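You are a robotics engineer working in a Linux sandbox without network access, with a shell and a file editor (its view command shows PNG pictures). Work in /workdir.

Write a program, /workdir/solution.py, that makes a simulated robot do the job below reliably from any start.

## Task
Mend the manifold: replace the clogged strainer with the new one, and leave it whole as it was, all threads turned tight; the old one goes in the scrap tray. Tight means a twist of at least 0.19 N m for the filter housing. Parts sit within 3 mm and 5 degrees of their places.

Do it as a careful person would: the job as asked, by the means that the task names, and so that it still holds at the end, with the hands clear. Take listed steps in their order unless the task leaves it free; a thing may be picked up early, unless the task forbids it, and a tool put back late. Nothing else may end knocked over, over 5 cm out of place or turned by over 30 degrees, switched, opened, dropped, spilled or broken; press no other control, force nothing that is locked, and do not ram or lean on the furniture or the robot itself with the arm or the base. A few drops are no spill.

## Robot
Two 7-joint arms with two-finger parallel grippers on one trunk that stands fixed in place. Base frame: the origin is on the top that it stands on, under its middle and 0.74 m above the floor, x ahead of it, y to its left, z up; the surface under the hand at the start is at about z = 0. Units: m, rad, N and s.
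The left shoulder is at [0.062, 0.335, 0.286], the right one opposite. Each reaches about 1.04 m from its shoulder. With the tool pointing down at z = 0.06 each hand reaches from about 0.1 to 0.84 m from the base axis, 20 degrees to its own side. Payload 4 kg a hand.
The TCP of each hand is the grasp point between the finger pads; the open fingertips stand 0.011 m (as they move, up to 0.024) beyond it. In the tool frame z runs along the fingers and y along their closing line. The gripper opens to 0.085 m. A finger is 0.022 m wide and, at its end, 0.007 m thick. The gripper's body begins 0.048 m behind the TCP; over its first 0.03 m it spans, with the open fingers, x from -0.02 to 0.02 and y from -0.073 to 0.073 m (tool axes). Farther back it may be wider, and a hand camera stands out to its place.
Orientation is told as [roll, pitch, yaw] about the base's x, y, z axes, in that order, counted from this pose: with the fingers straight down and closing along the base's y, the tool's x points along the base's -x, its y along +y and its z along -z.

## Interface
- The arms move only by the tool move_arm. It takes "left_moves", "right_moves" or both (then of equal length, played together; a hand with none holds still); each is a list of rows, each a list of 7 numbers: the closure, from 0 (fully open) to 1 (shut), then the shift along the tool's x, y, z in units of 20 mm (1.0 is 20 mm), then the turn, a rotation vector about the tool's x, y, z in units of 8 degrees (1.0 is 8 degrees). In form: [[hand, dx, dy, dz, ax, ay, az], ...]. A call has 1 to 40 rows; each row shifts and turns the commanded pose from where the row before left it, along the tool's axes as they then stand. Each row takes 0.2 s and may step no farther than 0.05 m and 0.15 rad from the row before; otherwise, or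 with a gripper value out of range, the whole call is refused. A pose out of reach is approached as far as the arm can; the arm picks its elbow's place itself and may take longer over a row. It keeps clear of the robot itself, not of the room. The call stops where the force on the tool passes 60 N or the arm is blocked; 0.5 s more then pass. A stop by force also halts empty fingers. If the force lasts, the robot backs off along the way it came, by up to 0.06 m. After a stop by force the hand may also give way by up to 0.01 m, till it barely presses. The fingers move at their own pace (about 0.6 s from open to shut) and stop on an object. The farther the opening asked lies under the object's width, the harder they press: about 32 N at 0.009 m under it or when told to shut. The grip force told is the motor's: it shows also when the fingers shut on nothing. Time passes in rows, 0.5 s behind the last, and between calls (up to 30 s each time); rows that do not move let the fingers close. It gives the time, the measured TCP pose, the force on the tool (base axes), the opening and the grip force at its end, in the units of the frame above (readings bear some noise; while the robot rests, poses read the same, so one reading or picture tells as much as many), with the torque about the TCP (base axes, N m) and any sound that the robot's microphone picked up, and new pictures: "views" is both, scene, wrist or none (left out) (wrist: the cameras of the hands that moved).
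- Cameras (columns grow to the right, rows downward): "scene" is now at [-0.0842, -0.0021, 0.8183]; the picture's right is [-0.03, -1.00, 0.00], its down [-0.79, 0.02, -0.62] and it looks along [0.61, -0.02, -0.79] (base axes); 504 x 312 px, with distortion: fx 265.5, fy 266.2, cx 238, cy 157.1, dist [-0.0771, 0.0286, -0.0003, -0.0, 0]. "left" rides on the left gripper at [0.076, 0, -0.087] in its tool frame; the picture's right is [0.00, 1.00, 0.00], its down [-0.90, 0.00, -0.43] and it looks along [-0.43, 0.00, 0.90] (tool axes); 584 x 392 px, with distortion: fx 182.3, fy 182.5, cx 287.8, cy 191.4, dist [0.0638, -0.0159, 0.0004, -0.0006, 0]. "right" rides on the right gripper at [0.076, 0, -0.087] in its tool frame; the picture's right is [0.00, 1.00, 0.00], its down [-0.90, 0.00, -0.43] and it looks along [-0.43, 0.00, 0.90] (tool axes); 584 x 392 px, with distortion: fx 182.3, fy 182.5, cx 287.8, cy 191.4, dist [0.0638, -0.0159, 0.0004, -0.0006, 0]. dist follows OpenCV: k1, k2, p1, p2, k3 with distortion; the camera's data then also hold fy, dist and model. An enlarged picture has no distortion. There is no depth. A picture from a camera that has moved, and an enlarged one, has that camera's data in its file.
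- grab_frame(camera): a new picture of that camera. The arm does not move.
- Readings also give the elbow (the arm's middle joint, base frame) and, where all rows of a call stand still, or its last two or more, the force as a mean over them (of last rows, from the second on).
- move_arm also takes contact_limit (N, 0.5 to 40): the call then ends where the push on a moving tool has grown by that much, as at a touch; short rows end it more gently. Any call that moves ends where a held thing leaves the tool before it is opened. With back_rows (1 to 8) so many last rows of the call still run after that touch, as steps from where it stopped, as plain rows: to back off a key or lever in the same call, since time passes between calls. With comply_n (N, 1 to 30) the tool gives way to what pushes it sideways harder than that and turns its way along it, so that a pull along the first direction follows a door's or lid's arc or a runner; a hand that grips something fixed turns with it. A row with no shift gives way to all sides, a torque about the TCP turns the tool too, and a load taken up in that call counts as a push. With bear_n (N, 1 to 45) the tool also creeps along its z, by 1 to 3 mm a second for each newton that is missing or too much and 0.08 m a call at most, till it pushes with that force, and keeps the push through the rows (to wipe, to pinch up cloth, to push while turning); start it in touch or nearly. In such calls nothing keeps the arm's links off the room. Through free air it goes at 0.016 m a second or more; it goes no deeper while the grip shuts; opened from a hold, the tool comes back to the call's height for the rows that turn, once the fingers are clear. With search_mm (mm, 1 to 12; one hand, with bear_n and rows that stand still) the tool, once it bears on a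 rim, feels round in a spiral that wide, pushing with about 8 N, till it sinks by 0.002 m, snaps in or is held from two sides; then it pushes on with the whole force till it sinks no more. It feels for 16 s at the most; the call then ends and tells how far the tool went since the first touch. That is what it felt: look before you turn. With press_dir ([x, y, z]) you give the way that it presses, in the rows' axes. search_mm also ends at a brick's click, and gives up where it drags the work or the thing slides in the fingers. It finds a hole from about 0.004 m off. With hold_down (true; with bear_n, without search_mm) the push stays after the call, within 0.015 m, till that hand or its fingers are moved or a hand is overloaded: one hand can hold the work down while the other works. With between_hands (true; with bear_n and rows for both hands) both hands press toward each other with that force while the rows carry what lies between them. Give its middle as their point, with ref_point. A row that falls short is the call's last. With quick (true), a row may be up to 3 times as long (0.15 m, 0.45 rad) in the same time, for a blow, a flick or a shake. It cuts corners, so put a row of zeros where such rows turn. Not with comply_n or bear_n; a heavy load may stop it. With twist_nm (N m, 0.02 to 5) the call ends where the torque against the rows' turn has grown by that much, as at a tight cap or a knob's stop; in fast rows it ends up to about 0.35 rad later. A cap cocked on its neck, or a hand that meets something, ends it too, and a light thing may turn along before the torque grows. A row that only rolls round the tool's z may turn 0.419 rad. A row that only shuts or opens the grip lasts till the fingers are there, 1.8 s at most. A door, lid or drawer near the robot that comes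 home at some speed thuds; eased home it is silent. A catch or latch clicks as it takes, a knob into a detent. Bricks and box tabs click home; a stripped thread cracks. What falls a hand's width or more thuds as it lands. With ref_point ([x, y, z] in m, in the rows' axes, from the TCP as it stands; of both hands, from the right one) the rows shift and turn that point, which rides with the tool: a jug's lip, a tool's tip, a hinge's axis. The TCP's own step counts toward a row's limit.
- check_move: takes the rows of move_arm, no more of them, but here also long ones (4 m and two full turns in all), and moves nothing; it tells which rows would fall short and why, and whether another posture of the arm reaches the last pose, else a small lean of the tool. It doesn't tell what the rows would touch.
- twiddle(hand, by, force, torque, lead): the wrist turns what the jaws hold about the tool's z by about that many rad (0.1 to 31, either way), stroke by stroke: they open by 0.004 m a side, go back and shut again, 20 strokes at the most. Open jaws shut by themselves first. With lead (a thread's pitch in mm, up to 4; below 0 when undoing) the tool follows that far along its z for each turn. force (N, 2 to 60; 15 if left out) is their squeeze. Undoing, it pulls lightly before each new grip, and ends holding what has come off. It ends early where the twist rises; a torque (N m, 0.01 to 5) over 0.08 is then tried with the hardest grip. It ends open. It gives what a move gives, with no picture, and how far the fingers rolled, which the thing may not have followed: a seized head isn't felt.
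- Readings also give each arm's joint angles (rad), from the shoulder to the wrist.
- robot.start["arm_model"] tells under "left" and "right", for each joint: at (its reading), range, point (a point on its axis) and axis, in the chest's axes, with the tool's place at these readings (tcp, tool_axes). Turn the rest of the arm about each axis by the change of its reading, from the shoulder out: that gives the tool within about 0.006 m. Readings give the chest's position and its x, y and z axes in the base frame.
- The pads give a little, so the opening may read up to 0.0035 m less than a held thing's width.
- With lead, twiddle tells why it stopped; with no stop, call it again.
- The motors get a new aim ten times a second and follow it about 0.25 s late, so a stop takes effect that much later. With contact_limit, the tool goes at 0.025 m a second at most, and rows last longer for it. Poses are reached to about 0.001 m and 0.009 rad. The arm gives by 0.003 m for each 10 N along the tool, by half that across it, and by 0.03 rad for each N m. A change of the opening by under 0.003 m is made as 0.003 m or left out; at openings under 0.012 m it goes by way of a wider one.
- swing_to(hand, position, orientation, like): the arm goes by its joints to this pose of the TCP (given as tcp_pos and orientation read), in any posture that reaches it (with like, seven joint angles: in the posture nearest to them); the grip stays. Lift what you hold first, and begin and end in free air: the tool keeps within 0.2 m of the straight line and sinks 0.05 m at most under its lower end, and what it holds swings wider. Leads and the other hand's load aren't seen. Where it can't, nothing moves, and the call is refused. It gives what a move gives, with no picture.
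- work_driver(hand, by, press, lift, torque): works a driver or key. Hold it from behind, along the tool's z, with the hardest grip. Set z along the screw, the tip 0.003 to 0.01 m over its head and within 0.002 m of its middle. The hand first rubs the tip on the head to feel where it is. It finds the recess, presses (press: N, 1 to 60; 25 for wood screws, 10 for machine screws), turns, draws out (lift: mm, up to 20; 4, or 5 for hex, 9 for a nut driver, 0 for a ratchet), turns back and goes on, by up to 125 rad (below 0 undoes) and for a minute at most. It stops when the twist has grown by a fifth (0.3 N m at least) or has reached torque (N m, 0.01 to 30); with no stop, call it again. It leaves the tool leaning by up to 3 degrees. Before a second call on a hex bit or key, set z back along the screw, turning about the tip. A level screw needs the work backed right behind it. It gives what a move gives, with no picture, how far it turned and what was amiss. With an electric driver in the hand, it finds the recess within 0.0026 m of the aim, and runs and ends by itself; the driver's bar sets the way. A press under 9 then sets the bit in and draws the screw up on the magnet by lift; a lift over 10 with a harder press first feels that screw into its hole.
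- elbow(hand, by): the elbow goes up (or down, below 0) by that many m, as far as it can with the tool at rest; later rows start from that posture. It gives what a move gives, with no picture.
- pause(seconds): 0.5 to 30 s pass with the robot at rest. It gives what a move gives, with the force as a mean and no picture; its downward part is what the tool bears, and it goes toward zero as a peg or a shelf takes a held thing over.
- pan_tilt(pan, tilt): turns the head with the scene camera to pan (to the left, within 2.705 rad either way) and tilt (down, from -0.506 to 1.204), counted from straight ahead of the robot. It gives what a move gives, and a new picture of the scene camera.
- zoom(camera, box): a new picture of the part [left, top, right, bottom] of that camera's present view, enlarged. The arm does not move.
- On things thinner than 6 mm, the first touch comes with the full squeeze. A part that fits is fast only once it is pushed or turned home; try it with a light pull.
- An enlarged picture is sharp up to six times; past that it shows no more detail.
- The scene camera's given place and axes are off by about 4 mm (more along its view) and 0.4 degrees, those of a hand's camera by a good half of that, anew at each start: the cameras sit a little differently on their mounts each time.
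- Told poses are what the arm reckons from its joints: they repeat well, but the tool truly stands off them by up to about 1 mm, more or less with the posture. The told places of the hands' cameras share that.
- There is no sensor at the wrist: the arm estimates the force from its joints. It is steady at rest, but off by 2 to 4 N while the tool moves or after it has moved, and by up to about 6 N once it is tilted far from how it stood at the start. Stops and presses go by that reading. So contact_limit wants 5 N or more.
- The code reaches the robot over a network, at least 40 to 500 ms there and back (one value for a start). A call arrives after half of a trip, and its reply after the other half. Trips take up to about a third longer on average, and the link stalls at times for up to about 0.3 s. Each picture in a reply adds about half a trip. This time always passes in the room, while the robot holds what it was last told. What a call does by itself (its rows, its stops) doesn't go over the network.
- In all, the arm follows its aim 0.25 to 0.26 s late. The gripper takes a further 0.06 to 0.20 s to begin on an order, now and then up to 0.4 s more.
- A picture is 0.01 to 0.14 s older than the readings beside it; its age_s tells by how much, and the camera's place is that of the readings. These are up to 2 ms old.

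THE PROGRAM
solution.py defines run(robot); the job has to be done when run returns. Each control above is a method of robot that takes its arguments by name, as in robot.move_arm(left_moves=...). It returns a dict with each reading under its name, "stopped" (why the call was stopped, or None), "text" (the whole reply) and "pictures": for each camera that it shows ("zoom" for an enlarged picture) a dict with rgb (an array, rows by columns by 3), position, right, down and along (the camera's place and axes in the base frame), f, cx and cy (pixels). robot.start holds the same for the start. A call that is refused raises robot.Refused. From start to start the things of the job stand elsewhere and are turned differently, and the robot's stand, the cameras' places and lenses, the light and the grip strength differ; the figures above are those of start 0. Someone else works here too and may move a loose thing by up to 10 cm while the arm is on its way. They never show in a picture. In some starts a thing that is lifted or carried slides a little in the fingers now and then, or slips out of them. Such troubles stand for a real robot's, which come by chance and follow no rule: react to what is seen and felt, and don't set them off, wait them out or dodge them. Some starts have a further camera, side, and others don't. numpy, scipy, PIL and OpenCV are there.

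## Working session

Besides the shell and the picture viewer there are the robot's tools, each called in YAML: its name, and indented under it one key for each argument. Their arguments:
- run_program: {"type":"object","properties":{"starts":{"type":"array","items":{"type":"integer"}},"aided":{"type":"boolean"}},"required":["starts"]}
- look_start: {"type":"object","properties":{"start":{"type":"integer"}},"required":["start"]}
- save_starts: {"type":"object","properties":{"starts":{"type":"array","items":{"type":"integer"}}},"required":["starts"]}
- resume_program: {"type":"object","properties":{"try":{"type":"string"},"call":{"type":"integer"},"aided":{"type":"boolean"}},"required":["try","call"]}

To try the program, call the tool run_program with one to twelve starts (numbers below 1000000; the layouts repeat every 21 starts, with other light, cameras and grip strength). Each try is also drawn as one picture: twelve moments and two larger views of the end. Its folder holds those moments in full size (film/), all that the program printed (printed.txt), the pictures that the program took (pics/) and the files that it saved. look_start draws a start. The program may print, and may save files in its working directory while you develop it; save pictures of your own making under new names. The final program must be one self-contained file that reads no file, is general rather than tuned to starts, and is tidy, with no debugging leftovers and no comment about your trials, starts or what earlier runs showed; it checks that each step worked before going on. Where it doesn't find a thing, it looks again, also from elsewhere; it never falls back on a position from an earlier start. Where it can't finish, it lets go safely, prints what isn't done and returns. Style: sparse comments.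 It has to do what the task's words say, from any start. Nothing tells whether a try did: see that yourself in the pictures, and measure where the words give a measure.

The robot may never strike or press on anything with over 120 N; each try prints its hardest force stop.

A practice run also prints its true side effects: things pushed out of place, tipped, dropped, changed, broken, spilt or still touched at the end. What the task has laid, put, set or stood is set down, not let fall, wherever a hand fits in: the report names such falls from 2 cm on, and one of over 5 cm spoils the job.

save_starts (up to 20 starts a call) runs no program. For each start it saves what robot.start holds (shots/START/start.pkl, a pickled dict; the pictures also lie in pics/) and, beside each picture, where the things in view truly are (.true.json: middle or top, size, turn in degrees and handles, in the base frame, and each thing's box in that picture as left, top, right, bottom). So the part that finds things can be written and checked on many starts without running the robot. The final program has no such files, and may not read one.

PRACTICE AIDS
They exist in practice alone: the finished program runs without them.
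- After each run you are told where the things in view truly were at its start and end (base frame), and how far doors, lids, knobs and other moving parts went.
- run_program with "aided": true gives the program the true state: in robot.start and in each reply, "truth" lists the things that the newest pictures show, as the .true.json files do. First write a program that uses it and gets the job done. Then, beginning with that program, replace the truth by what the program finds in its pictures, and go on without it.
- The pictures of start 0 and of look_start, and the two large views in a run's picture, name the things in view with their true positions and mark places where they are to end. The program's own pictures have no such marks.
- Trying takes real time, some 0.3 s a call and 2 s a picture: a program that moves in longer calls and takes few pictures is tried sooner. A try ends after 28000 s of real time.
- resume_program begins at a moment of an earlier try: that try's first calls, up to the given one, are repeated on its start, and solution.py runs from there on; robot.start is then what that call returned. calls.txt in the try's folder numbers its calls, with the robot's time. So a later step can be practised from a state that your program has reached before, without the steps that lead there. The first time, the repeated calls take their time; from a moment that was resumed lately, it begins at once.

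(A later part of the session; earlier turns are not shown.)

```bash
cd /workdir; sed -n 1,420p dev/main.py
```

```text
"""Mend the manifold: swap the clogged strainer for the new one and close the filter up tight.

Things are found by colour in the hand cameras and measured by fitting their outlines to edges.
Each step looks, acts and checks; a part that got away is found again, stood up and used.
"""
import cv2
import numpy as np
from scipy.ndimage import map_coordinates
from scipy.optimize import least_squares
from scipy.spatial.transform import Rotation

UP = np.array([0.0, 0.0, 1.0])
TOOL_DOWN = np.diag([-1.0, 1.0, -1.0])

# Heights of the work (m).
BOARD_Z = 0.018
TRAY_FLOOR_Z = 0.022
PLATE_Z = 0.026
PEG_Z = 0.032
TRAY_RIM_Z = 0.048
BLOCK_Z = 0.066
THREAD_START_Z = 0.075
BOSS_Z = 0.080
STRAINER_TOP_Z = 0.135
POST_Z = 0.146
STACK_TOP_Z = 0.152
THREAD_LEAD = 0.003 / (2 * np.pi)

FULL_OPENING = 0.0852
TRAVEL_Z = 0.22
NEAR_X = 0.30
LOOKOUTS = [(0.50, 0.11), (0.44, 0.27), (0.60, 0.04), (0.60, 0.27)]
LEAN = np.radians(55)
LEAN_HEADING = np.radians(75)
TIGHT_NM = 0.25
GRID = np.stack(np.meshgrid(np.arange(0.25, 0.8, 0.002), np.arange(-0.45, 0.45, 0.002), indexing='ij'), -1)


class Mishap(Exception):
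    """A step went wrong and can be tried again."""


class Unfinished(Exception):
    """A step can't be done."""


# ---------------------------------------------------------------- geometry

def length(v):
    return float(np.linalg.norm(v))


def unit(v):
    return np.asarray(v, float) / length(v)


def wrap(angle):
    return (angle + np.pi) % (2 * np.pi) - np.pi


def ramp(x, zero, one):
    return np.clip((x - zero) / (one - zero), 0, 1)


def at(point, z):
    return np.array([point[0], point[1], z])


def spin(vector):
    return cv2.Rodrigues(np.asarray(vector, float))[0]


def level_towards(heading):
    return np.array([np.cos(heading), np.sin(heading), 0.0])


def heading_of(v):
    return np.arctan2(v[1], v[0])


def frame_along(axis):
    x = unit(np.cross([0, 1, 0] if abs(axis[1]) < 0.9 else [1, 0, 0], axis))
    return np.column_stack([x, np.cross(axis, x), axis])


def tool_axes(angles):
    return Rotation.from_euler('xyz', angles).as_matrix() @ TOOL_DOWN


def box(xs, ys, zs):
    return np.array([[x, y, z] for x in xs for y in ys for z in zs], float)


def turned(profile, n=72):
    a = np.linspace(0, 2 * np.pi, n, endpoint=False)
    return np.vstack([np.c_[r * np.cos(a), r * np.sin(a), np.full(n, z)] for r, z in profile])


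def fingertip(opening):
    """How far the fingertips reach beyond the TCP."""
    return 0.024 - 2.5 * (opening - 0.013) ** 2


def finger_points(opening, side):
    inner, tip = opening / 2, fingertip(opening)
    pad = np.linspace(-0.011, 0.011, 5)
    return np.vstack([box(pad, (inner, inner + 0.0075), (tip, tip - 0.007)),
                      box(pad, (inner, inner + 0.018), (tip - 0.014, tip - 0.026, tip - 0.038)),
                      box((-0.02, 0, 0.02), (inner + 0.015, inner + 0.035), (-0.035, -0.048))]) * [1, side, 1]


WRIST_POINTS = np.vstack([box((-0.02, 0, 0.02), np.linspace(-0.03, 0.03, 5), (-0.048,)),
                          box((0.055, 0.075, 0.097), np.linspace(-0.05, 0.05, 7), (-0.076, -0.11)),
                          turned([(0.048, -z) for z in np.arange(0.08, 0.32, 0.03)], 12)])


def hand_points(opening):
    return np.vstack([finger_points(opening, 1), finger_points(opening, -1), WRIST_POINTS])


def gap(points, solids, floor):
    """Least distance of the points from the floor and from (centre, axes, half sizes, is round) solids."""
    gaps = [points[:, 2].min() - floor]
    for centre, axes, half, is_round in solids:
        local = np.abs((points - centre) @ axes)
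        if is_round:
            local = np.c_[np.hypot(local[:, 0], local[:, 1]), np.zeros(len(local)), local[:, 2]]
        beyond = local - half
        gaps.append((np.linalg.norm(np.maximum(beyond, 0), axis=1) + np.minimum(beyond.max(1), 0)).min())
    return min(gaps)


# ---------------------------------------------------------------- seeing

# Arguments: the logarithms of red/green, blue/green and green, each less the board's.
COLOURS = {
    'red': lambda r, b, g: ramp(r + 0.7 * b, 0.05, 0.6) * ramp(r, -0.05, 0.1),
    'blue': lambda r, b, g: ramp(b, 0.05, 0.95),
    'teal': lambda r, b, g: ramp(r, -0.28, -0.42) * ramp(b, 0.7, 0.55),
    'yellow': lambda r, b, g: ramp(b, -0.35, -0.65),
    'black': lambda r, b, g: (ramp(g, 0.2, -0.3) * ramp(b, -0.1, 0.22) * ramp(b, 0.7, 0.55)
                              * ramp(r, -0.45, -0.33) * ramp(r, 0.3, 0.1)),
    'beige': lambda r, b, g: ramp(b, 0.02, 0.18) * ramp(b, 0.44, 0.32) * ramp(r, -0.02, -0.12) * ramp(g, -0.8, -0.4),
}


class Shape:
    """A coloured solid with the area it covers from above; place and attitude are as last seen."""

    def __init__(self, name, colour, points, area):
        self.name, self.colour, self.points, self.area = name, colour, points, area
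        self.size = np.linalg.norm(points, axis=1).max()
        self.centre, self.axes = None, np.eye(3)

    def onto_surface(self, points):
        return points


class Part(Shape):
    """A loose part turned from a (radius, height) profile. The fingers reach down it by its bite."""

    def __init__(self, name, colour, profile, bite, seat_z, reversible=False):
        self.radii, self.heights = np.transpose(profile)
        self.radius, self.half = self.radii.max(), self.heights.max()
        super().__init__(name, colour, turned(profile), 4 * self.radius * self.half)
        self.bite, self.seat_z, self.reversible = bite, seat_z, reversible
        self.blocked = []

    def onto_surface(self, points):
        points[:, :2] *= (np.interp(points[:, 2], self.heights, self.radii) / np.hypot(*points[:, :2].T))[:, None]
        return points

    def put(self, centre, axis):
        self.centre, self.axes = np.array(centre, float), frame_along(axis)

    @property
    def axis(self):
        return self.axes[:, 2]

    @property
    def standing(self):
        return self.axis[2] > 0.85

    def extent(self, axis, way=UP):
        along = min(abs(axis @ way), 1)
        return self.half * along + self.radius * np.sqrt(1 - along ** 2)

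    @property
    def foot(self):
        return self.centre[2] - self.extent(self.axis)


class View:
    """An undistorted picture with its camera's place."""

    def __init__(self, picture, board, mount_error):
        self.rgb = cv2.GaussianBlur(picture['rgb'].astype(np.float32), (0, 0), 1.0)
        self.f, self.middle = picture['f'], np.array([picture['cx'], picture['cy']])
        self.told = np.array(picture['position']), np.column_stack([picture[k] for k in ('right', 'down', 'along')])
        self.correct(mount_error)
        log = np.log(self.rgb + 6)
        tones = np.dstack([log[..., 0] - log[..., 1], log[..., 2] - log[..., 1], log[..., 1]])
        self.board = np.median(tones.reshape(-1, 3), 0) if board is None else board
        self.tones = tones - self.board
        self.clear = np.ones(self.rgb.shape[:2], np.float32)
        self.likenesses = {}

    def correct(self, error):
        place, axes = self.told
        self.place, self.axes = place + axes @ error[:3], axes @ spin(error[3:])

    def project(self, points):
        p = (np.atleast_2d(points) - self.place) @ self.axes
        return self.middle + self.f * p[:, :2] / np.maximum(p[:, 2:], 0.005)

    def ray(self, pixel):
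        return unit(self.axes @ np.append((pixel - self.middle) / self.f, 1))

    def on_level(self, pixel, z):
        ray = self.ray(pixel)
        return self.place + ray * (z - self.place[2]) / min(ray[2], -1e-3)

    def likeness(self, colour):
        if colour not in self.likenesses:
            self.likenesses[colour] = COLOURS[colour](*np.moveaxis(self.tones, 2, 0)).astype(np.float32)
        return self.likenesses[colour]

    def silhouette(self, points):
        hull = cv2.convexHull(np.clip(self.project(points), -5000, 5000).round().astype(np.int32))
        return cv2.fillConvexPoly(np.zeros(self.clear.shape, np.uint8), hull, 1) > 0

    def hide(self, points):
        self.clear[self.silhouette(points)] = 0

    def patches(self, shape, z, sieves=(0.05, 0.12, 0.12)):
        """Patches that could be the shape at height z, likeliest first, as (point, outline, mask)."""
        mask = (self.likeness(shape.colour) * self.clear > 0.62).astype(np.uint8)
        width = np.sqrt(min(shape.area, 0.004)) * self.f / abs(self.place[2] - z)
        for step, share in zip((cv2.MORPH_OPEN, cv2.MORPH_CLOSE, cv2.MORPH_OPEN), sieves):
            kernel = cv2.getStructuringElement(cv2.MORPH_ELLIPSE, (2 * int(min(share * width, 30)) + 1,) * 2)
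            mask = cv2.morphologyEx(mask, step, kernel)
        found = []
        for contour in cv2.findContours(mask, cv2.RETR_EXTERNAL, cv2.CHAIN_APPROX_SIMPLE)[0]:
            hull = cv2.convexHull(contour)
            outline = np.float32([self.on_level(pixel, z)[:2] for pixel in hull[:, 0]])
            share = cv2.contourArea(outline) / shape.area
            if 0.25 < share < 3.5:
                patch = cv2.fillConvexPoly(np.zeros_like(mask), hull, 1) > 0
                point = self.on_level(np.mean(np.nonzero(patch), 1)[::-1], z)
                found.append((abs(np.log(share)), point, outline, patch))
        return [patch[1:] for patch in sorted(found, key=lambda patch: patch[0])]

    def nearest_patch(self, shape, point):
        return min(self.patches(shape, point[2]), key=lambda patch: length(patch[0] - point), default=None)

    def bare_board(self):
        """Which cells of the grid show nothing but the board."""
        cells = np.c_[GRID.reshape(-1, 2), np.full(GRID[..., 0].size, BOARD_Z)]
        pixels = self.project(cells).reshape(GRID.shape).astype(np.float32)
        tones, clear = (cv2.remap(image, pixels, None, cv2.INTER_LINEAR) for image in (self.tones, self.clear))
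        detail = np.abs(cv2.GaussianBlur(tones, (0, 0), 1) - cv2.GaussianBlur(tones, (0, 0), 3)).sum(2)
        return (clear > 0.99) & (detail < 0.05) & (abs(tones[..., 0]) < 0.15) & (abs(tones[..., 1] + 0.065) < 0.135)

    def shows_bore(self, centre, axis, radius):
        """Whether the end face at that place has a hole in its middle."""
        def shade(radii):
            ring = centre + turned([(r * radius, 0) for r in radii], 24) @ frame_along(axis).T
            return map_coordinates(np.log(self.rgb.sum(2) + 18), self.project(ring).T[::-1], order=1)
        return np.median(shade((0.68, 0.78))) - np.percentile(shade((0.1, 0.25, 0.4)), 20) > 0.25

    def edges(self, shape, axes, centre, reach, count=140):
        """Pairs points of the shape's outline with the picture's edges within reach (pixels) of them."""
        pixels = self.project(centre + shape.points @ axes.T)
        ring = cv2.convexHull(pixels.astype(np.float32), returnPoints=False)[:, 0]
        ring = np.append(ring, ring[0])
        sides = np.diff(pixels[ring], axis=0)
        lengths = np.linalg.norm(sides, axis=1) + 1e-9
        ends = np.cumsum(lengths)
        marks = (np.arange(count) + 0.5) * ends[-1] / count
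        i = np.searchsorted(ends, marks)
        back = ((ends[i] - marks) / lengths[i])[:, None]
        points = shape.onto_surface(shape.points[ring[i]] * back + shape.points[ring[i + 1]] * (1 - back))
        normals = sides[i] @ [[0, -1], [1, 0]] / lengths[i, None]
        pixels = self.project(centre + points @ axes.T)

        band = 4
        steps = np.arange(-reach - band, reach + band + 1)
        lines = (pixels[:, None] + steps[:, None] * normals[:, None]).transpose(2, 0, 1)[::-1]
        like, clear = (np.lib.stride_tricks.sliding_window_view(map_coordinates(image, lines, order=1), 2 * band + 1, 1)
                       for image in (self.likeness(shape.colour), self.clear))
        colours = np.sqrt([map_coordinates(self.rgb[..., k], lines, order=1) for k in range(3)])
        seen = clear.min(2) > 0.99
        fall = (like[..., :band - 1].mean(2) - like[..., band + 2:].mean(2)) * seen
        score = np.maximum(fall, 0) * np.linalg.norm(np.gradient(colours, axis=2), axis=0)[:, band:-band]
        best, row = score.argmax(1), np.arange(count)
        near = np.clip(best[:, None] + [-1, 0, 1], 0, 2 * reach)
        weights = score[row[:, None], near] ** 4 + 1e-12
        offsets = (near * weights).sum(1) / weights.sum(1) - reach
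        found = fall[row, best] > 0.12
        return points[found], (pixels + offsets[:, None] * normals)[found], normals[found], seen[:, reach].sum()


def refine(model, spread, reaches=(32, 18, 10, 6, 5)):
    """Fits outlines to edges. model(x) yields (view, shape, axes, centre); spread is how far x may stray.

    Returns x and the share of the visible outline that lies on an edge.
    """
    spread = np.asarray(spread, float)
    x = np.zeros(len(spread))
    for reach in reaches:
        marks = [view.edges(shape, axes, centre, reach) for view, shape, axes, centre in model(x * spread)]

        def errors(x):
            gaps = [((view.project(centre + points @ axes.T) - found) * normals).sum(1)
                    for (view, _, axes, centre), (points, found, normals, _) in zip(model(x * spread), marks)]
            return np.concatenate(gaps + [2 * x])

        fit = least_squares(errors, x, loss='cauchy', f_scale=reach / 5, max_nfev=15)
        x = fit.x
    hits = np.sum(np.abs(fit.fun[:-len(x)]) < 2.5)
    return x * spread, hits / max(sum(mark[3] for mark in marks), 50 * len(marks))


def fit_pose(views, shape, axes, centre, shift, turn, frame=np.eye(3)):
    """Refines a pose, which may shift and turn by about so much along and about the frame's axes."""
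    def pose(x):
        return spin(frame @ x[3:]) @ axes, centre + frame @ x[:3]

    x, quality = refine(lambda x: [(view, shape, *pose(x)) for view in views], [*shift, *turn])
    return *pose(x), quality


def any_pose(views, patches, part):
    """Tries the part in all attitudes where the lines of sight to its patches meet."""
    across = [np.eye(3) - np.outer(*[unit(patch[0] - view.place)] * 2) for view, patch in zip(views, patches)]
    centre = np.linalg.solve(sum(across), sum(a @ view.place for a, view in zip(across, views)))

    def overlap(axis):
        masks = [view.silhouette(centre + part.points @ frame_along(axis).T) & (view.clear > 0) for view in views]
        return sum((mask & patch[2]).sum() / (mask | patch[2]).sum() for mask, patch in zip(masks, patches))

    lying = [level_towards(heading) for heading in np.arange(0, 3.1, 0.17)]
    leaning = [np.sin(lean) * level_towards(heading) + np.cos(lean) * UP
               for lean in (0.4, 0.8, 1.2) for heading in np.arange(0, 6.2, 0.52)]
    guesses = [(UP, 0), (UP, 0.3 * part.half)]
    guesses += [(axis, 0) for group in (lying, leaning) for axis in sorted(group, key=overlap)[-2:]]
    fits = [fit_pose(views, part, frame_along(axis * way), centre - sink * UP, [0.01] * 3, [0.3, 0.3, 0], frame_along(axis))
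            for axis, sink in guesses for way in ((1,) if part.reversible else (1, -1))]
    return max(fits, key=lambda fit: fit[2])


# ---------------------------------------------------------------- moving

class Link:
    """Calls the robot and keeps its latest readings and the sounds it heard."""

    def __init__(self, robot):
        self.robot, self.readings, self.sounds = robot, dict(robot.start), ''

    def __call__(self, control, **arguments):
        try:
            reply = getattr(self.robot, control)(**arguments)
        except self.robot.Refused as refusal:
            raise Mishap(f'{control} was refused: {refusal}')
        self.readings.update(reply)
        self.sounds += str(reply.get('heard') or '')
        return reply


class Hand:
    def __init__(self, link, name):
        self.link, self.name = link, name
        self.side = 1 if name == 'left' else -1
        self.closure, self.part = 0.0, None
        self.aim, self.aim_angles = self.pos, self.angles
        self.camera = link.readings['pictures'][name]
        self.camera_place = self.axes.T @ (self.camera['position'] - self.pos)
        self.camera_axes = self.axes.T @ np.column_stack([self.camera[k] for k in ('right', 'down', 'along')])
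        self.mount_error, self.board = np.zeros(6), None
        self.load_axes = self.load_centre = self.load_width = None

    def read(self, key):
        return self.link.readings[f'{self.name}_{key}']

    @property
    def pos(self):
        return np.array(self.read('tcp_pos'))

    @property
    def angles(self):
        """Roll, pitch and yaw, the yaw counted on through the wrist's whole range."""
        roll, pitch, yaw = self.read('orientation')
        rough = self.side * (2.4 - self.read('joint angles')[6])
        return np.array([roll, pitch, rough + wrap(yaw - rough)])

    @property
    def axes(self):
        return tool_axes(self.angles)

    @property
    def opening(self):
        return self.read('gripper_width')

    def angles_of(self, axes):
        """The angles of these tool axes, with the yaw in the wrist's range, or None."""
        roll, pitch, yaw = Rotation.from_matrix(axes @ TOOL_DOWN).as_euler('xyz')
        yaw = 2.2 * self.side + wrap(yaw - 2.2 * self.side)
        return np.array([roll, pitch, yaw]) if -0.45 < yaw * self.side < 4.8 else None

    def reaches(self, point):
        return length(point[:2] - [0.062, 0.335 * self.side]) < 0.71

    def play(self, rows, **options):
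        for i in range(0, len(rows), 40):
            moves = [[self.closure, *map(float, row)] for row in rows[i:i + 40]]
            stopped = self.link('move_arm', **{self.name + '_moves': moves}, **options)['stopped']
            if stopped:
                break
        if stopped or length(self.pos - self.aim) > 0.0015 or length(self.angles - self.aim_angles) > 0.02:
            self.aim, self.aim_angles = self.pos, self.angles
```

```bash
cd /workdir; sed -n 420,820p dev/main.py
```

```text
            self.aim, self.aim_angles = self.pos, self.angles
        if self.part and (self.opening < self.load_width - 0.007 or 'left the tool' in str(stopped)):
            part, self.part = self.part, None
            raise Mishap(f'the {part.name} slipped out of the fingers')
        if self.part:
            self.follow_load()
        return stopped

    def glide(self, pos, angles, step=0.03, turn=0.14, **options):
        """Heads straight for a pose and tells whether it was stopped."""
        shift, swing = pos - self.aim, angles - self.aim_angles
        n = int(max(length(shift) / step, np.abs(swing).sum() / turn)) + 1
        frames = [tool_axes(self.aim_angles + swing * i / n) for i in range(n + 1)]
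        rows = [[*(a.T @ shift / n / 0.02), *(Rotation.from_matrix(a.T @ b).as_rotvec() / np.radians(8))]
                for a, b in zip(frames, frames[1:])]
        self.aim, self.aim_angles = pos, angles
        return bool(self.play(rows + [[0] * 6], **options))

    def move(self, pos=None, angles=None, step=0.03, turn=0.14):
        pos = self.aim if pos is None else np.array(pos, float)
        angles = self.aim_angles if angles is None else np.array(angles, float)
        for slack in (0.003, 0.01):
            if self.glide(pos, angles, step, turn):
                break
            if length(self.pos - pos) < slack and length(self.angles - angles) < 10 * slack:
                return
        raise Mishap(f'the {self.name} hand did not get to its place')

    def feel(self, pos, force=6, step=0.003):
        """Heads for a place and tells whether it met something. A stop counts once it repeats."""
        last = self.pos
        for attempt in range(8):
            if not self.glide(pos, self.aim_angles, step, contact_limit=force):
                return False
            if attempt and length(self.pos - last) < 0.001:
                break
            last = self.pos
        return True

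    def screw(self, angle, turn=0.14, **options):
        return self.glide(self.aim + UP * THREAD_LEAD * angle, self.aim_angles + UP * angle, turn=turn, **options)

    def tug(self, rise=0.003):
        """Pulls lightly and tells whether the held part came along; if not, it slackens again."""
        before = self.pos[2]
        self.glide(self.aim + UP * rise, self.aim_angles, 0.001)
        if self.pos[2] > before + 0.55 * rise:
            return True
        self.glide(self.aim - UP * rise, self.aim_angles, 0.001)
        return False

    def settle(self, error, within=0.0006):
        """Nudges the hand until error() is as small as the arm can make it."""
        for _ in range(4):
            if length(error()) < within:
                break
            self.move(self.aim + error())

    def jaws(self, opening):
        self.closure = float(np.clip(1 - opening / FULL_OPENING, 0, 1))
        self.play([[0] * 6])

    def clamp(self, part, width):
        self.jaws(0)
        if abs(self.opening - width) > 0.006:
            raise Mishap(f'the fingers missed the {part.name}')
        self.part, self.load_width = part, self.opening
        self.hold(part.centre, part.axis)

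    def hold(self, centre, axis):
        """Notes how the part sits in the hand; the pads centre it and square it up."""
        axis = self.axes.T @ axis
        self.load_centre = self.axes.T @ (centre - self.pos) * [1, 0, 1]
        self.load_axes = frame_along(unit(axis * ([1, 0, 1] if abs(axis[1]) < 0.7 else [0, 1, 0])))
        self.follow_load()

    def follow_load(self):
        self.part.centre, self.part.axes = self.pos + self.axes @ self.load_centre, self.axes @ self.load_axes

    def let_go(self, margin=0.022):
        self.part = None
        self.jaws(self.load_width + margin)

    def withdraw(self):
        if self.aim[2] < TRAVEL_Z - 0.005:
            if self.axes[2, 2] > -0.99:
                self.move(self.aim - self.axes[:, 2] * 0.055, step=0.012)
            self.move(at(self.aim, max(TRAVEL_Z, self.aim[2])), step=0.02)

    def hover(self, point, z=TRAVEL_Z, yaw=0.0):
        self.withdraw()
        if length(at(point, z) - self.aim) > 0.003 or length(UP * yaw - self.aim_angles) > 0.03:
            self.move(at(point, z), UP * yaw)

    def park(self):
        self.hover((0.47, 0.31 * self.side), 0.3)

    def look(self, point, radius):
        """An enlarged picture of what lies within the radius of a point, with the fingers masked."""
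        height, width = self.camera['rgb'].shape[:2]
        seen = self.camera_axes.T @ (self.axes.T @ (point - self.pos) - self.camera_place)
        depth = max(seen[2], 0.03)
        half = np.clip(self.camera['f'] * radius / depth / height, 0.07, 0.5) * np.array([width, height])
        middle = [self.camera['cx'], self.camera['cy']] + self.camera['f'] * seen[:2] / depth
        middle = np.clip(middle, half, [width, height] - half)
        reply = self.link('zoom', camera=self.name, box=[int(v) for v in (*(middle - half), *(middle + half))])
        view = View(reply['pictures']['zoom'], self.board, self.mount_error)
        for side in (1, -1):
            fingers = finger_points(self.opening - 0.0006, side) * [1.1, 1, 1] + 0.001 * UP
            view.hide(self.pos + fingers @ self.axes.T)
        return view


# ---------------------------------------------------------------- the job

class Job:
    def __init__(self, robot):
        self.link = Link(robot)
        self.hands = [Hand(self.link, 'left'), Hand(self.link, 'right')]
        strainer = [(0.0128, -0.0275), (0.0128, -0.019), (0.0124, -0.0189),
                    (0.0124, 0.0189), (0.0128, 0.019), (0.0128, 0.0275)]
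        housing = [(0.0235, -0.0477), (0.0235, -0.003), (0.0242, -0.002), (0.0242, 0.044), (0.0214, 0.048)]
        retainer = [(0.012, -0.008), (0.012, 0.0064), (0.0108, 0.008)]
        self.housing = Part('housing', 'black', housing, 0.041, BLOCK_Z)
        self.retainer = Part('retainer', 'red', retainer, 0.0135, STRAINER_TOP_Z)
        self.old = Part('clogged strainer', 'beige', strainer, 0.025, BOSS_Z, reversible=True)
        self.new = Part('new strainer', 'blue', strainer, 0.025, BOSS_Z, reversible=True)
        self.parts = [self.housing, self.retainer, self.old, self.new]
        self.plate = Shape('manifold', 'teal', box((-0.0545, 0.0545), (-0.075, 0.075), (-0.001, -0.0003)), 0.0165)
        self.tray = Shape('scrap tray', 'yellow', box((-0.05, 0.05), (-0.065, 0.065), (-0.004, 0)), 0.013)
        self.room = None

    # ---- finding things

    def use(self, hand):
        for other in self.hands:
            if other is not hand:
                other.park()
        return hand

    def hand_for(self, point):
        """The hand on that side; at the manifold, the one on the tray's side."""
        near_tray = np.sign(self.tray.centre[1] - self.plate.centre[1]) if self.tray.centre is not None else -1
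        return self.use(self.hands[0] if point[1] - self.plate.centre[1] + 0.025 * near_tray > 0 else self.hands[1])

    def overviews(self, hands):
        for x, y in LOOKOUTS:
            for hand in hands:
                self.use(hand).hover((x, y * hand.side), 0.32)
                yield hand, hand.look(at(hand.pos, BOARD_Z), 0.27)

    def sight(self, view, shape, z):
        """Finds the plate or the tray, both oblong, from scratch."""
        for point, outline, mask in view.patches(shape, z, (0.025, 0.25)):
            whole = mask[1:-1, 1:-1].sum() == mask.sum()
            if whole and point[0] > NEAR_X and 0.5 < cv2.contourArea(outline) / shape.area < 1.8:
                middle, sides, degrees = cv2.minAreaRect(outline)
                yaw = wrap(2 * np.radians(degrees + 90 * (sides[0] > sides[1]))) / 2
                shape.axes, shape.centre = spin(UP * yaw), at(middle, z)
                return True
        return False

    def survey(self):
        bare = np.zeros(GRID.shape[:2], bool)
        for hand in self.hands:
            for _, view in self.overviews([hand]):
                bare |= view.bare_board()
                if self.sight(view, self.plate, PLATE_Z):
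                    hand.board = view.board
                    if self.calibrate(hand):
                        break
            else:
                raise Unfinished('the manifold was not found')
        self.room = cv2.distanceTransform(bare.astype(np.uint8), cv2.DIST_L2, 5) * 0.002
        for part in (self.housing, self.retainer, self.old):
            part.put(at(self.plate.centre, part.seat_z + part.half), UP)
        self.find_tray()
        self.locate(self.new)

    def calibrate(self, hand):
        """Learns how the camera sits on the hand from views of the manifold from opposite sides."""
        views = []

        def model(x):
            axes, centre = spin(UP * x[8]) @ self.plate.axes, self.plate.centre + at(x[6:], 0)
            for view in views:
                view.correct(hand.mount_error + x[:6])
                yield view, self.plate, axes, centre
                yield view, self.housing, np.eye(3), at(centre, BLOCK_Z + self.housing.half)

        for z, turn in ((0.29, 0), (0.21, 0), (0.21, 1), (0.29, 1)):
            hand.hover(self.plate.centre, z, turn * np.pi * hand.side)
            views.append(hand.look(at(self.plate.centre, 0.105), 0.078))
            x, quality = refine(model, [0.003] * 3 + [0.005] * 3 + [0.01, 0.01, 0.1])
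            if quality < 0.5:
                hand.mount_error = np.zeros(6)
                return False
            hand.mount_error = hand.mount_error + x[:6]
            self.plate.axes, self.plate.centre = spin(UP * x[8]) @ self.plate.axes, self.plate.centre + at(x[6:], 0)
        return True

    def find_tray(self):
        if not any(self.sight(view, self.tray, TRAY_RIM_Z) for _, view in self.overviews(self.hands[::-1])):
            raise Unfinished('the scrap tray was not found')

    def track_manifold(self, hand):
        plate, view = self.plate, hand.look(self.plate.centre, 0.075)

        def model(x):
            # The plate's rounded edges make it look wider or narrower with the light.
            yield view, plate, spin(UP * x[2]) @ plate.axes * [1, 1 + x[3], 1], plate.centre + at(x, 0)

        x, quality = refine(model, (0.005, 0.005, 0.05, 0.01))
        if quality < 0.45:
            raise Mishap('the manifold is not in clear view')
        plate.axes, plate.centre = spin(UP * x[2]) @ plate.axes, plate.centre + at(x, 0)

    def confirm(self, hand, part, rise=0.0):
        """Refines the part's place from where the hand is, if it is about as expected."""
        view = hand.look(part.centre, part.size + 0.012)
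        axes, centre, quality = fit_pose([view], part, part.axes, part.centre,
                                         (0.01, 0.01, rise), (0, 0, 0 if part.standing else 0.2))
        if quality < (0.4 if part is self.old else 0.6) or length(centre - part.centre) > 0.015:
            return False
        part.axes, part.centre = axes, centre
        return True

    def study(self, part, guess):
        """Measures the whole pose of the part near a point, from two sides."""
        hand = self.hand_for(guess)
        views, patches = [], []
        for dx, dy in ((0, 0.05), (0.03, -0.05)):
            hand.hover((max(guess[0] + dx, NEAR_X + 0.1), guess[1] + dy))
            patch = self.part_patch(hand.look(guess, 0.13), part, guess)
            if patch:
                guess = patch[0]
                view = hand.look(guess, 1.5 * max(part.size, np.linalg.norm(patch[1] - guess[:2], axis=1).max()))
                patch = self.part_patch(view, part, guess)
            if not patch:
                return False
            views.append(view)
            patches.append(patch)
        axes, centre, quality = any_pose(views, patches, part)
        if quality < 0.5:
            return False
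        axis = axes[:, 2]
        if abs(axis[2]) > 0.85:
            axis = axis * np.sign(axis[2])
            if part is self.retainer:
                axis *= -1 if all(v.shows_bore(centre + axis * part.half, axis, part.radius) for v in views) else 1
            elif not part.reversible:
                axis = axes[:, 2]
        if abs(axis[2]) > 0.9988 or abs(axis[2]) < 0.05:
            axis = unit(axis * (UP if abs(axis[2]) > 0.5 else 1 - UP))
        part.put(centre, axis)
        levels = [0, BOARD_Z, TRAY_FLOOR_Z, PLATE_Z, BLOCK_Z, THREAD_START_Z, BOSS_Z, STRAINER_TOP_Z]
        rest = min(levels, key=lambda z: abs(z - part.foot))
        if abs(rest - part.foot) < 0.003:
            part.centre[2] += rest - part.foot
        return True

    def part_patch(self, view, part, guess):
        if part is self.old and not self.near_post(guess, 0.045):
            view.hide(self.plate.centre + box((-0.03, 0.03), (-0.05, 0.05), (0, BLOCK_Z - PLATE_Z)) @ self.plate.axes.T)
        return view.nearest_patch(part, guess)

    def near_post(self, point, within=0.012):
        return length((point - self.plate.centre)[:2]) < within

    def on_post(self, part):
        return part.centre is not None and self.near_post(part.centre) and part.foot > BLOCK_Z - 0.005

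    def seen_at(self, part, centre, axis):
        hand = self.hand_for(centre)
        hand.hover((max(centre[0] - 0.01, NEAR_X + 0.1), centre[1]))
        part.put(centre, axis)
        return self.confirm(hand, part)

    def locate(self, part):
        """Looks for the part where it was last, then around there, then all over the table."""
        low = BOARD_Z + part.radius
        if part.centre is not None:
            last = part.centre
            seated = at(self.plate.centre, part.seat_z + part.half)
            if self.near_post(last) and part is not self.housing and self.seen_at(part, seated, UP):
                return
            if self.study(part, at(last, seated[2] if self.near_post(last) else low)):
                return
        tried = []
        for _, view in self.overviews(self.hands if part.centre is None or part.centre[1] > 0 else self.hands[::-1]):
            for point, _, _ in view.patches(part, low)[:5]:
                within = NEAR_X - 0.03 < point[0] < 0.72 and abs(point[1]) < 0.42
                if within and sum(length(point - other) < 0.02 for other in tried) < 2:
                    tried.append(point)
                    if self.study(part, point):
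                        return
        part.centre = None
        raise Unfinished(f'the {part.name} was not found')

    # ---- room to work in

    def solids(self, but):
        def block(shape, x, y, half, top, is_round=False):
            return at(shape.centre + shape.axes @ [x, y, 0], top / 2), shape.axes, [*half, top / 2], is_round

        plate, tray = self.plate, self.tray
        solids = [block(plate, 0, 0, (0.066, 0.086), PLATE_Z), block(plate, 0, 0, (0.03, 0.05), BLOCK_Z),
                  block(plate, 0, 0, (0.011, 0.075), 0.057), block(plate, 0.03, 0, (0.014, 0.017), 0.063),
                  block(plate, 0, 0, (0.0185, 0.0185), BOSS_Z, True), block(plate, 0, 0, (0.006, 0.006), POST_Z, True),
                  block(tray, 0, 0, (0.05, 0.065), TRAY_FLOOR_Z),
                  (np.array([0.1, 0, 0]), spin([0, -0.25, 0]), [NEAR_X - 0.105, 0.35, 0.23], False)]
        for way in (1, -1):
            solids += [block(tray, way * 0.047, 0, (0.003, 0.065), TRAY_RIM_Z),
                       block(tray, 0, way * 0.062, (0.05, 0.003), TRAY_RIM_Z)]
            solids += [block(plate, x, way * 0.062, (0.008, 0.008), PEG_Z, True) for x in (-0.042, 0.042)]
        return solids + [(part.centre, part.axes, [part.radius, part.radius, part.half], True)
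                         for part in self.parts if part is not but and part.centre is not None]

    def room_at(self, points):
        return map_coordinates(self.room, ((np.atleast_2d(points)[:, :2] - GRID[0, 0]) / 0.002).T, order=1)

    def free_spots(self, hand, part, near):
        """Bare spots of the board on the hand's side, the roomy and near ones first."""
        spots = GRID[::5, ::5].reshape(-1, 2)
        room = self.room_at(spots)
        for other in self.parts:
            if other is not part and other.centre is not None:
                room = np.minimum(room, np.linalg.norm(spots - other.centre[:2], axis=1) - other.size)
        beyond = np.abs((spots - self.tray.centre[:2]) @ self.tray.axes[:2, :2]) - [0.05, 0.065]
        room = np.minimum(room, beyond.max(1))
        for spot in part.blocked:
            room = np.minimum(room, np.linalg.norm(spots - spot[:2], axis=1) + 0.01)
        order = np.argsort(0.12 * np.linalg.norm(spots - near[:2], axis=1) - np.minimum(room, 0.07))
        spots = [spots[i] for i in order if room[i] > 0.04 and (spots[i][1] - self.plate.centre[1]) * hand.side > 0.03]
        if not spots:
            raise Unfinished(f'there is no room to set the {part.name} down')
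        return spots

    # ---- handling parts

    def grips(self, hand, part):
        """Ways to take the part from above, as (cost, TCP, tool axes, width between the fingers)."""
        across = 2 * part.radius

        def grip(cost, point, bite, closing, approach, width):
            approach = unit(approach - closing * (approach @ closing))
            axes = np.column_stack([np.cross(closing, approach), closing, approach])
            return cost, point + approach * (bite - fingertip(width)), axes, width

        if abs(part.axis[2]) > 0.85:
            up = part.axis * np.sign(part.axis[2])
            for yaw in np.arange(0, 4.8, np.pi / 8):
                closing = unit(np.cross(up, level_towards(yaw * hand.side)))
                for share in (1, 0.6):
                    yield grip(yaw / 5 + 8 * (1 - share), part.centre + up * part.half, part.bite * share, closing, -up, across)
            return
        flat = level_towards(heading_of(part.axis))
        for way in (1, -1):
            for bite in (0.75 * part.radius, 0.45 * part.radius, 0.003):
                cost = 2 - 2.5 * bite / part.radius
                for roll in (0, 0.3, -0.3, 0.55, -0.55):
                    for along in (0, 0.5, -0.5):
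                        yield grip(cost + 3 * abs(roll) + abs(along), part.centre + part.axis * along * part.half, bite,
                                   spin(part.axis * roll) @ np.cross(UP, flat) * way, -UP, across)
                if part.half < 0.03 and abs(part.axis[2]) < 0.3:
                    for aside in (0, 0.006, -0.006):
                        yield grip(cost + 1.5 + 80 * abs(aside), part.centre + np.cross(UP, flat) * aside, bite,
                                   part.axis * way, -UP, 2 * part.half)

    def leaning_grip(self, part, centre, axis, heading):
        """The grip from which a quarter turn brings the part's near end up."""
        flat = level_towards(heading)
        half, height = part.extent(axis, flat), 2 * part.extent(axis)
        axes = tool_axes([0, LEAN, heading])
        # One corner of the fingertips clears the board now, the other one after the turn.
        forward, rise = max(0.001 - half, half - 0.045), max(0.003, height - 0.045)
        tips = centre + flat * (forward + 0.011 * np.cos(LEAN)) + UP * (rise - height / 2 + 0.011 * np.sin(LEAN))
        return tips - axes[:, 2] * fingertip(2 * part.radius), axes, 2 * part.radius

    def can_tip(self, hand, part, centre, axis, heading):
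        tcp, axes, width = self.leaning_grip(part, centre, axis, heading)
        points, solids = hand_points(width + 0.03), self.solids(part)
        return (abs(wrap(heading - hand.side * LEAN_HEADING)) < 0.33 and hand.reaches(centre)
                and (centre[1] - self.plate.centre[1]) * hand.side > 0 and self.room_at(centre)[0] > 0.035
                and all(gap(tcp + points @ tool_axes([0, pitch, heading]).T + UP * 0.012, solids, 0) > 0.012
                        for pitch in (LEAN, LEAN - np.pi / 4, LEAN - np.pi / 2)))

    def best_grip(self, hand, part):
        solids, floor = self.solids(part), min(BOARD_Z, part.foot)
        choices = []
        for cost, tcp, axes, width in self.grips(hand, part):
            angles = hand.angles_of(axes)
            if angles is None:
                continue
            cost += 0.1 * abs(angles[2]) + 4 * sum(length(tcp - spot) < 0.008 for spot in part.blocked)
            for margin in (0.026, 0.016, 0.008):
                points = tcp + np.vstack([hand_points(width + margin), hand_points(width)[:20]]) @ axes.T
                clear = min(gap(points - axes[:, 2] * back, solids, -1) for back in (0, 0.02, 0.04))
                low = points[points[:, 2] < PEG_Z + 0.002]
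                cluttered = len(low) > 0 and self.room_at(low).min() < 0.002
                if clear > 0.0005 and points[:, 2].min() > floor + 0.001:
```

```bash
cd /workdir; sed -n 820,1250p dev/main.py
```

```text
                if clear > 0.0005 and points[:, 2].min() > floor + 0.001:
                    choices.append((cost + 60 * (0.026 - margin) + 400 * max(0.004 - clear, 0) + cluttered,
                                    tcp, axes, width, margin))
        if not choices:
            raise Unfinished(f'the fingers have no room around the {part.name}')
        return min(choices, key=lambda choice: choice[0])[1:]

    def grasp(self, hand, part, tcp, axes, width, margin):
        """Goes to a grip, following the part if it has moved a little, and shuts the fingers."""
        angles, approach = hand.angles_of(axes), axes[:, 2]
        standoff = approach * ((tcp - part.centre) @ approach + part.extent(part.axis, approach) + 0.05)
        hand.hover(tcp - standoff, max(TRAVEL_Z, (tcp - standoff)[2]), angles[2])
        hand.jaws(width + margin)
        if abs(approach[2]) < 0.99:
            hand.move(angles=angles)
        for _ in range(3):
            hand.move(tcp - standoff, angles, step=0.02)
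            before = part.centre
            if not self.confirm(hand, part):
                raise Mishap(f'the {part.name} is not where it was')
            tcp = tcp + part.centre - before
            if length(part.centre - before) < 0.003:
                break
        hand.move(tcp - standoff)
        if hand.feel(tcp, 8, 0.005) and length(hand.pos - tcp) > 0.003:
            part.blocked.append(tcp)
            raise Mishap(f'something is in the way of the fingers at the {part.name}')
        hand.settle(lambda: (tcp - hand.pos) * (1 - UP))
        hand.clamp(part, width)

    def pick(self, part, hand=None):
        """Takes the part from above and frees it from the post if it is on it."""
        hand = hand or self.hand_for(part.centre)
        on_post = self.on_post(part)
        if on_post and part is self.housing and part.foot < THREAD_START_Z + 0.002 and part.axis[2] > 0.998:
            self.unscrew(hand)
        else:
            self.grasp(hand, part, *self.best_grip(hand, part))
        if on_post and not self.draw_off(hand):
            raise Mishap(f'the {part.name} does not come off')
        return hand

    def draw_off(self, hand):
        """Draws the held part up off the post, or lets go of it if it sticks."""
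        if hand.feel(hand.aim + UP * 0.012, 14):
            hand.let_go()
            return False
        hand.move(hand.aim + UP * max(STACK_TOP_Z + 0.01 - hand.part.foot, 0), step=0.012)
        return True

    def attitude(self, hand, axis):
        """The hand's angles that bring the held part's axis upright or level along the given one."""
        now = tool_axes(hand.aim_angles) @ hand.load_axes[:, 2]
        righted = axis if axis[2] else level_towards(heading_of(now))
        swing = np.cross(now, righted)
        axes = spin(swing * np.arctan2(length(swing), now @ righted) / (length(swing) + 1e-9)) @ tool_axes(hand.aim_angles)
        if not axis[2]:
            axes = spin(UP * (heading_of(axis) - heading_of(now))) @ axes
        angles = hand.angles_of(axes)
        if angles is None:
            raise Mishap(f'the {hand.name} wrist does not turn that far')
        return angles

    def check_hold(self, hand):
        """Looks whether the held part has slid in the fingers, and if so notes how it sits now."""
        part = hand.part
        view = hand.look(part.centre, part.size + 0.016)
        best = None, None, 0.7
        for across, along in ((0, 0), (0, 0.008), (0, -0.007), (0, 0.017), (0.007, 0), (-0.007, 0)):
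            fit = fit_pose([view], part, part.axes, part.centre + hand.axes @ [across, 0, along],
                           (0.004, 0.001, 0.004), (0, 0.06 if part in (self.housing, self.new) else 0, 0), hand.axes)
            if fit[2] > best[2]:
                best = *fit[:2], fit[2] + 0.04
            if fit[2] > 0.88:
                break
        axes, centre, _ = best
        if axes is None:
            return False
        tilt = axes[:, 2] - part.axis
        across, _, along = hand.axes.T @ (centre - part.centre - tilt * part.half)
        slid = abs(across) > 0.0012 or abs(along) > 0.0032 or length(tilt) > 0.045
        if slid:
            hand.hold(centre, axes[:, 2])
        return slid

    def safe_height(self, hand, goal, angles):
        part, solids = hand.part, self.solids(hand.part)
        hull = turned([(r, z) for r in (0, part.radius) for z in np.linspace(-part.half, part.half, 5)], 8)
        points = np.vstack([hand_points(hand.opening), hand.load_centre + hull @ hand.load_axes.T])
        swept = np.vstack([at(hand.aim + (goal - hand.aim) * s, 0)
                           + points @ tool_axes(hand.aim_angles + (angles - hand.aim_angles) * s).T
                           for s in np.linspace(0, 1, 30)])
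        z = max(hand.aim[2], goal[2])
        while z < 0.28 and gap(swept + UP * z, solids, PEG_Z - 0.01) < 0.018:
            z += 0.004
        return z

    def carry(self, hand, centre, axis, angles=None):
        """Takes the held part over what is in the way, to above a place. Returns the TCP that puts it there."""
        def pose():
            attitude = self.attitude(hand, axis) if angles is None else angles
            return centre - tool_axes(attitude) @ hand.load_centre, attitude

        for _ in range(4):
            hand.move(at(hand.aim, self.safe_height(hand, *pose())), step=0.012)
            if not self.check_hold(hand):
                break
        for _ in range(4):
            goal, attitude = pose()
            hand.move(at(goal, max(goal[2], hand.aim[2])), attitude, step=0.02, turn=0.1)
            if not self.check_hold(hand):
                break
        return pose()[0]

    def set_down(self, hand, spot, floor, axis, angles=None):
        part = hand.part
        centre = at(spot, floor + part.extent(axis))
        goal = self.carry(hand, centre, axis, angles)
        hand.feel(goal - UP * 0.02, 6)
        if part.foot > floor + 0.006:
            self.check_hold(hand)
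        if part.foot > floor + 0.006 and len(part.blocked) < 2:
            part.blocked.append(centre)
            raise Mishap(f'the {part.name} found no flat ground')
        hand.let_go(0.016)
        part.put(at(part.centre, centre[2]), axis)
        part.blocked.clear()
        hand.withdraw()

    def stand_up(self, part):
        """Finds the part and turns it upright, a quarter turn at a time, on a free spot of the board."""
        self.locate(part)
        for _ in range(6):
            if part.standing:
                return
            hand = self.hand_for(part.centre)
            heading = hand.side * LEAN_HEADING
            upended = part.axis[2] < -0.85
            if part.reversible and part.axis @ level_towards(heading) < 0:
                part.put(part.centre, -part.axis)
            facing = heading if upended else heading_of(part.axis)
            square = abs(part.axis[2]) % 0.99 < 0.05 and abs(part.foot - BOARD_Z) < 0.002
            if square and self.can_tip(hand, part, part.centre, part.axis, facing):
                spot, axis = part.centre, level_towards(facing) if upended else UP
                self.grasp(hand, part, *self.leaning_grip(part, part.centre, part.axis, facing), 0.02)
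                self.set_down(hand, spot, BOARD_Z, axis, np.array([0, LEAN - np.pi / 2, facing]))
            else:
                axis = -UP if upended else level_towards(heading)
                spots = (spot for spot in self.free_spots(hand, part, part.centre)
                         if self.can_tip(hand, part, at(spot, BOARD_Z + part.extent(axis)), axis, heading))
                spot = next(spots, None)
                if spot is None:
                    raise Unfinished(f'there is no room to stand the {part.name} up')
                self.set_down(self.pick(part, hand), spot, BOARD_Z, axis)
            self.locate(part)
            if part.axis @ axis < -0.9 and not axis[2]:
                part.put(part.centre, -part.axis)
        raise Unfinished(f'the {part.name} would not stand')

    def slip_on(self, part, entry_z, rest_z):
        """Takes the standing part over the post and lowers it until it rests, still held."""
        hand = self.pick(part)
        self.carry(hand, at(self.plate.centre, STACK_TOP_Z + 0.015 + part.half), UP)
        self.track_manifold(hand)

        def astray():
            return at(self.plate.centre - (part.centre - part.axis * part.half), 0)

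        def lower(foot, step):
            return hand.feel(hand.aim + UP * (foot - part.foot), 6, step)

        hand.move(hand.aim + astray())
        touched = lower(entry_z + 0.005, 0.004)
        if not touched:
            self.check_hold(hand)
            hand.settle(astray, 0.0003)
            touched = lower(rest_z - 0.012, 0.002)
        on_z = rest_z + max(0.004, (entry_z - rest_z) / 2)
        if touched and on_z < part.foot < entry_z + 0.005:
            hand.play([[0] * 6] * 3, bear_n=8, search_mm=4)
            touched = lower(rest_z - 0.012, 0.002)
        if not touched or part.foot > on_z:
            raise Mishap(f'the {part.name} does not go on')
        return hand

    # ---- the thread

    def housing_grip(self):
        part = self.housing
        return part.centre + UP * (part.half - part.bite + fingertip(2 * part.radius))

    def grip_housing(self, hand, yaw):
        self.grasp(hand, self.housing, self.housing_grip(), tool_axes([0, 0, yaw]), 2 * self.housing.radius, 0.026)

    def wind_back(self, hand, yaw):
        """Lets go of the housing and turns the open fingers round it to a yaw."""
        part = self.housing
        hand.let_go()
        part.put(at(self.plate.centre, max(part.centre[2], part.seat_z + part.half)), UP)
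        tcp = self.housing_grip()
        hand.move(tcp, UP * yaw)
        hand.settle(lambda: tcp - hand.pos)

    def unscrew(self, hand):
        first, last = sorted((hand.side * 0.3, hand.side * (0.3 + np.pi)))
        self.grip_housing(hand, first)
        for _ in range(12):
            hand.screw(last - first)
            if self.housing.foot > THREAD_START_Z - 0.002 and hand.tug():
                return
            self.wind_back(hand, first)
            hand.clamp(self.housing, 2 * self.housing.radius)
        hand.let_go()
        raise Unfinished('the housing does not come off its thread')

    def snug(self, hand, yaw):
        """Turns the housing on in small steps and tells whether it is tight.

        One reading of the twist is rough, so means are compared: of the open hand and of the gripping one.
        """
        def twist(step):
            hand.glide(hand.aim, hand.aim_angles - UP * step)
            return hand.read('wrist_torque')[2]

        self.wind_back(hand, yaw)
        idle = np.mean([twist(0.1) for _ in range(12)])
        self.wind_back(hand, yaw)
        hand.clamp(self.housing, 2 * self.housing.radius)
        twists = np.zeros(0)
        for n in range(1, 35):
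            twists = np.append(twists, twist(0.04) - idle)
            if n >= 3 and twists[-3:].mean() > 2.2 * TIGHT_NM or n >= 15 and twists[-14:].mean() > TIGHT_NM:
                return True
            if n >= 12 and twists[-6:].mean() < 0.3 * TIGHT_NM:
                break
        return False

    def screw_down(self, hand):
        last, first = sorted((hand.side * 0.3, hand.side * (0.3 + np.pi)))
        for _ in range(16):
            self.wind_back(hand, first)
            hand.clamp(self.housing, 2 * self.housing.radius)
            stiff = hand.screw(last - first, turn=0.08, twist_nm=TIGHT_NM + 0.05)
            if (stiff or self.housing.foot < BLOCK_Z - 0.001) and self.snug(hand, first - 0.8):
                hand.let_go()
                return
        hand.let_go()
        raise Mishap('the housing does not get tight')

    # ---- the steps

    def take_off(self, part):
        self.stand_up(part)
        if part.foot > BOARD_Z + 0.003 or self.room_at(part.centre)[0] < 0.03:
            hand = self.pick(part)
            self.set_down(hand, self.free_spots(hand, part, self.plate.centre)[0], BOARD_Z, UP)
            if not self.confirm(hand, part):
                raise Mishap(f'the {part.name} does not stand where it was set')

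    def scrap(self, part):
        self.locate(part)
        hand = self.hand_for(self.tray.centre)
        if not hand.reaches(part.centre):
            other = self.hand_for(part.centre)
            self.pick(part, other)
            self.set_down(other, self.free_spots(other, part, self.tray.centre)[0], BOARD_Z,
                          UP if part.standing else level_towards(heading_of(part.axis)))
            self.locate(part)
        self.pick(part, self.use(hand))
        axis = UP if part.standing else level_towards(heading_of(part.axis))
        for _ in range(3):
            before = self.tray.centre
            self.carry(hand, at(before, 0.145) + [0.03, 0, 0], axis)
            if not self.sight(hand.look(before, 0.17), self.tray, TRAY_RIM_Z):
                raise Mishap('the scrap tray is not where it was')
            if length(self.tray.centre - before) < 0.02:
                break
        self.set_down(hand, self.tray.centre, TRAY_FLOOR_Z, axis)
        if not self.confirm(hand, part):
            self.locate(part)
        if not self.in_tray(part):
            raise Mishap(f'the {part.name} is not in the tray')

    def in_tray(self, part):
        inside = np.abs((part.centre - self.tray.centre) @ self.tray.axes)[:2] < [0.042, 0.057]
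        return inside.all() and part.foot < TRAY_FLOOR_Z + 0.006

    def seated(self, hand, part, within):
        hand.hover(self.plate.centre - [0.01, 0, 0])
        part.put(at(self.plate.centre, part.seat_z + part.half), UP)
        return self.confirm(hand, part, 0.005) and self.near_post(part.centre, 0.004) and abs(part.foot - part.seat_z) < within

    def fit_strainer(self, part):
        self.stand_up(part)
        if self.on_post(part) and part.foot > part.seat_z + 0.003:
            self.take_off(part)
        hand = self.hand_for(part.centre)
        if not self.on_post(part):
            self.slip_on(part, POST_Z, part.seat_z).let_go()
        if not self.seated(hand, part, 0.003):
            raise Mishap(f'the {part.name} is not seated')

    def fit_retainer(self, part):
        self.stand_up(part)
        if self.on_post(part) and part.foot > part.seat_z + 0.004:
            self.take_off(part)
        hand = self.hand_for(part.centre)
        if not self.on_post(part):
            self.slip_on(part, POST_Z, part.seat_z + 0.0015).let_go()
        top = at(self.plate.centre, part.seat_z + 2 * part.half + fingertip(0))
        hand.hover(top)
        hand.jaws(0)
        hand.move(top + UP * 0.01, step=0.01)
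        touched = hand.feel(top - UP * 0.008, 6, 0.002)
        for force in (22, 38):
            if touched and not self.snapped():
                hand.play([[0] * 6] * 8, bear_n=force)
        hand.withdraw()
        hand.jaws(0.06)
        if not self.seated(hand, part, 0.003 if self.snapped() else 0.001):
            raise Mishap(f'the {part.name} is not pressed home')

    def snapped(self):
        return self.link.sounds.rfind('snap') > self.link.sounds.rfind('pop')

    def fit_housing(self, part):
        self.stand_up(part)
        if self.on_post(part) and (part.foot > THREAD_START_Z + 0.002 or part.axis[2] < 0.998):
            self.take_off(part)
        if self.on_post(part):
            hand = self.hand_for(part.centre)
            self.grip_housing(hand, 0)
        else:
            hand = self.slip_on(part, BOSS_Z, THREAD_START_Z)
        self.screw_down(hand)
        if not self.seated(hand, part, 0.003):
            self.take_off(part)
            raise Mishap(f'the {part.name} is tight but not down')

    def back_off(self):
        """Sets down whatever a hand holds and takes both hands clear."""
        for hand in self.hands:
            part = hand.part
            if part and (not self.on_post(part) or self.draw_off(hand)):
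                axis = np.sign(part.axis[2]) * UP if abs(part.axis[2]) > 0.7 else level_towards(heading_of(part.axis))
                self.set_down(hand, self.free_spots(hand, part, part.centre)[0], BOARD_Z, axis)
            if hand.opening < 0.06:
                hand.jaws(max(hand.opening + 0.016, 0.04))
            hand.withdraw()

    def persist(self, step, *parts):
        for attempt in range(10):
            try:
                if attempt:
                    self.back_off()
                    self.link('pause', seconds=1.5)
                return step(*parts)
            except Mishap as mishap:
                print(f'trying again: {mishap}')
        raise Unfinished('it kept going wrong')

    def mend(self):
        steps = [('find the parts', self.survey),
                 ('take off the housing', self.take_off, self.housing),
                 ('take off the retainer', self.take_off, self.retainer),
                 ('put the clogged strainer in the tray', self.scrap, self.old),
                 ('fit the new strainer', self.fit_strainer, self.new),
                 ('press the retainer home', self.fit_retainer, self.retainer),
                 ('screw the housing tight', self.fit_housing, self.housing)]
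        undone = []
        for i, (name, *step) in enumerate(steps):
            try:
                self.persist(*step)
                print(f'done: {name}')
            except Unfinished as reason:
                print(f'could not {name}: {reason}')
                undone.append(name)
                if step[-1] is not self.old or self.on_post(self.old):
                    undone += [later[0] for later in steps[i + 1:]]
                    break
        try:
            self.persist(self.back_off)
            for hand in self.hands:
                self.persist(hand.park)
        except Unfinished:
            undone.append('take the hands clear')
        print('not done: ' + '; '.join(undone) if undone else 'the manifold is mended')


def run(robot):
    Job(robot).mend()
```

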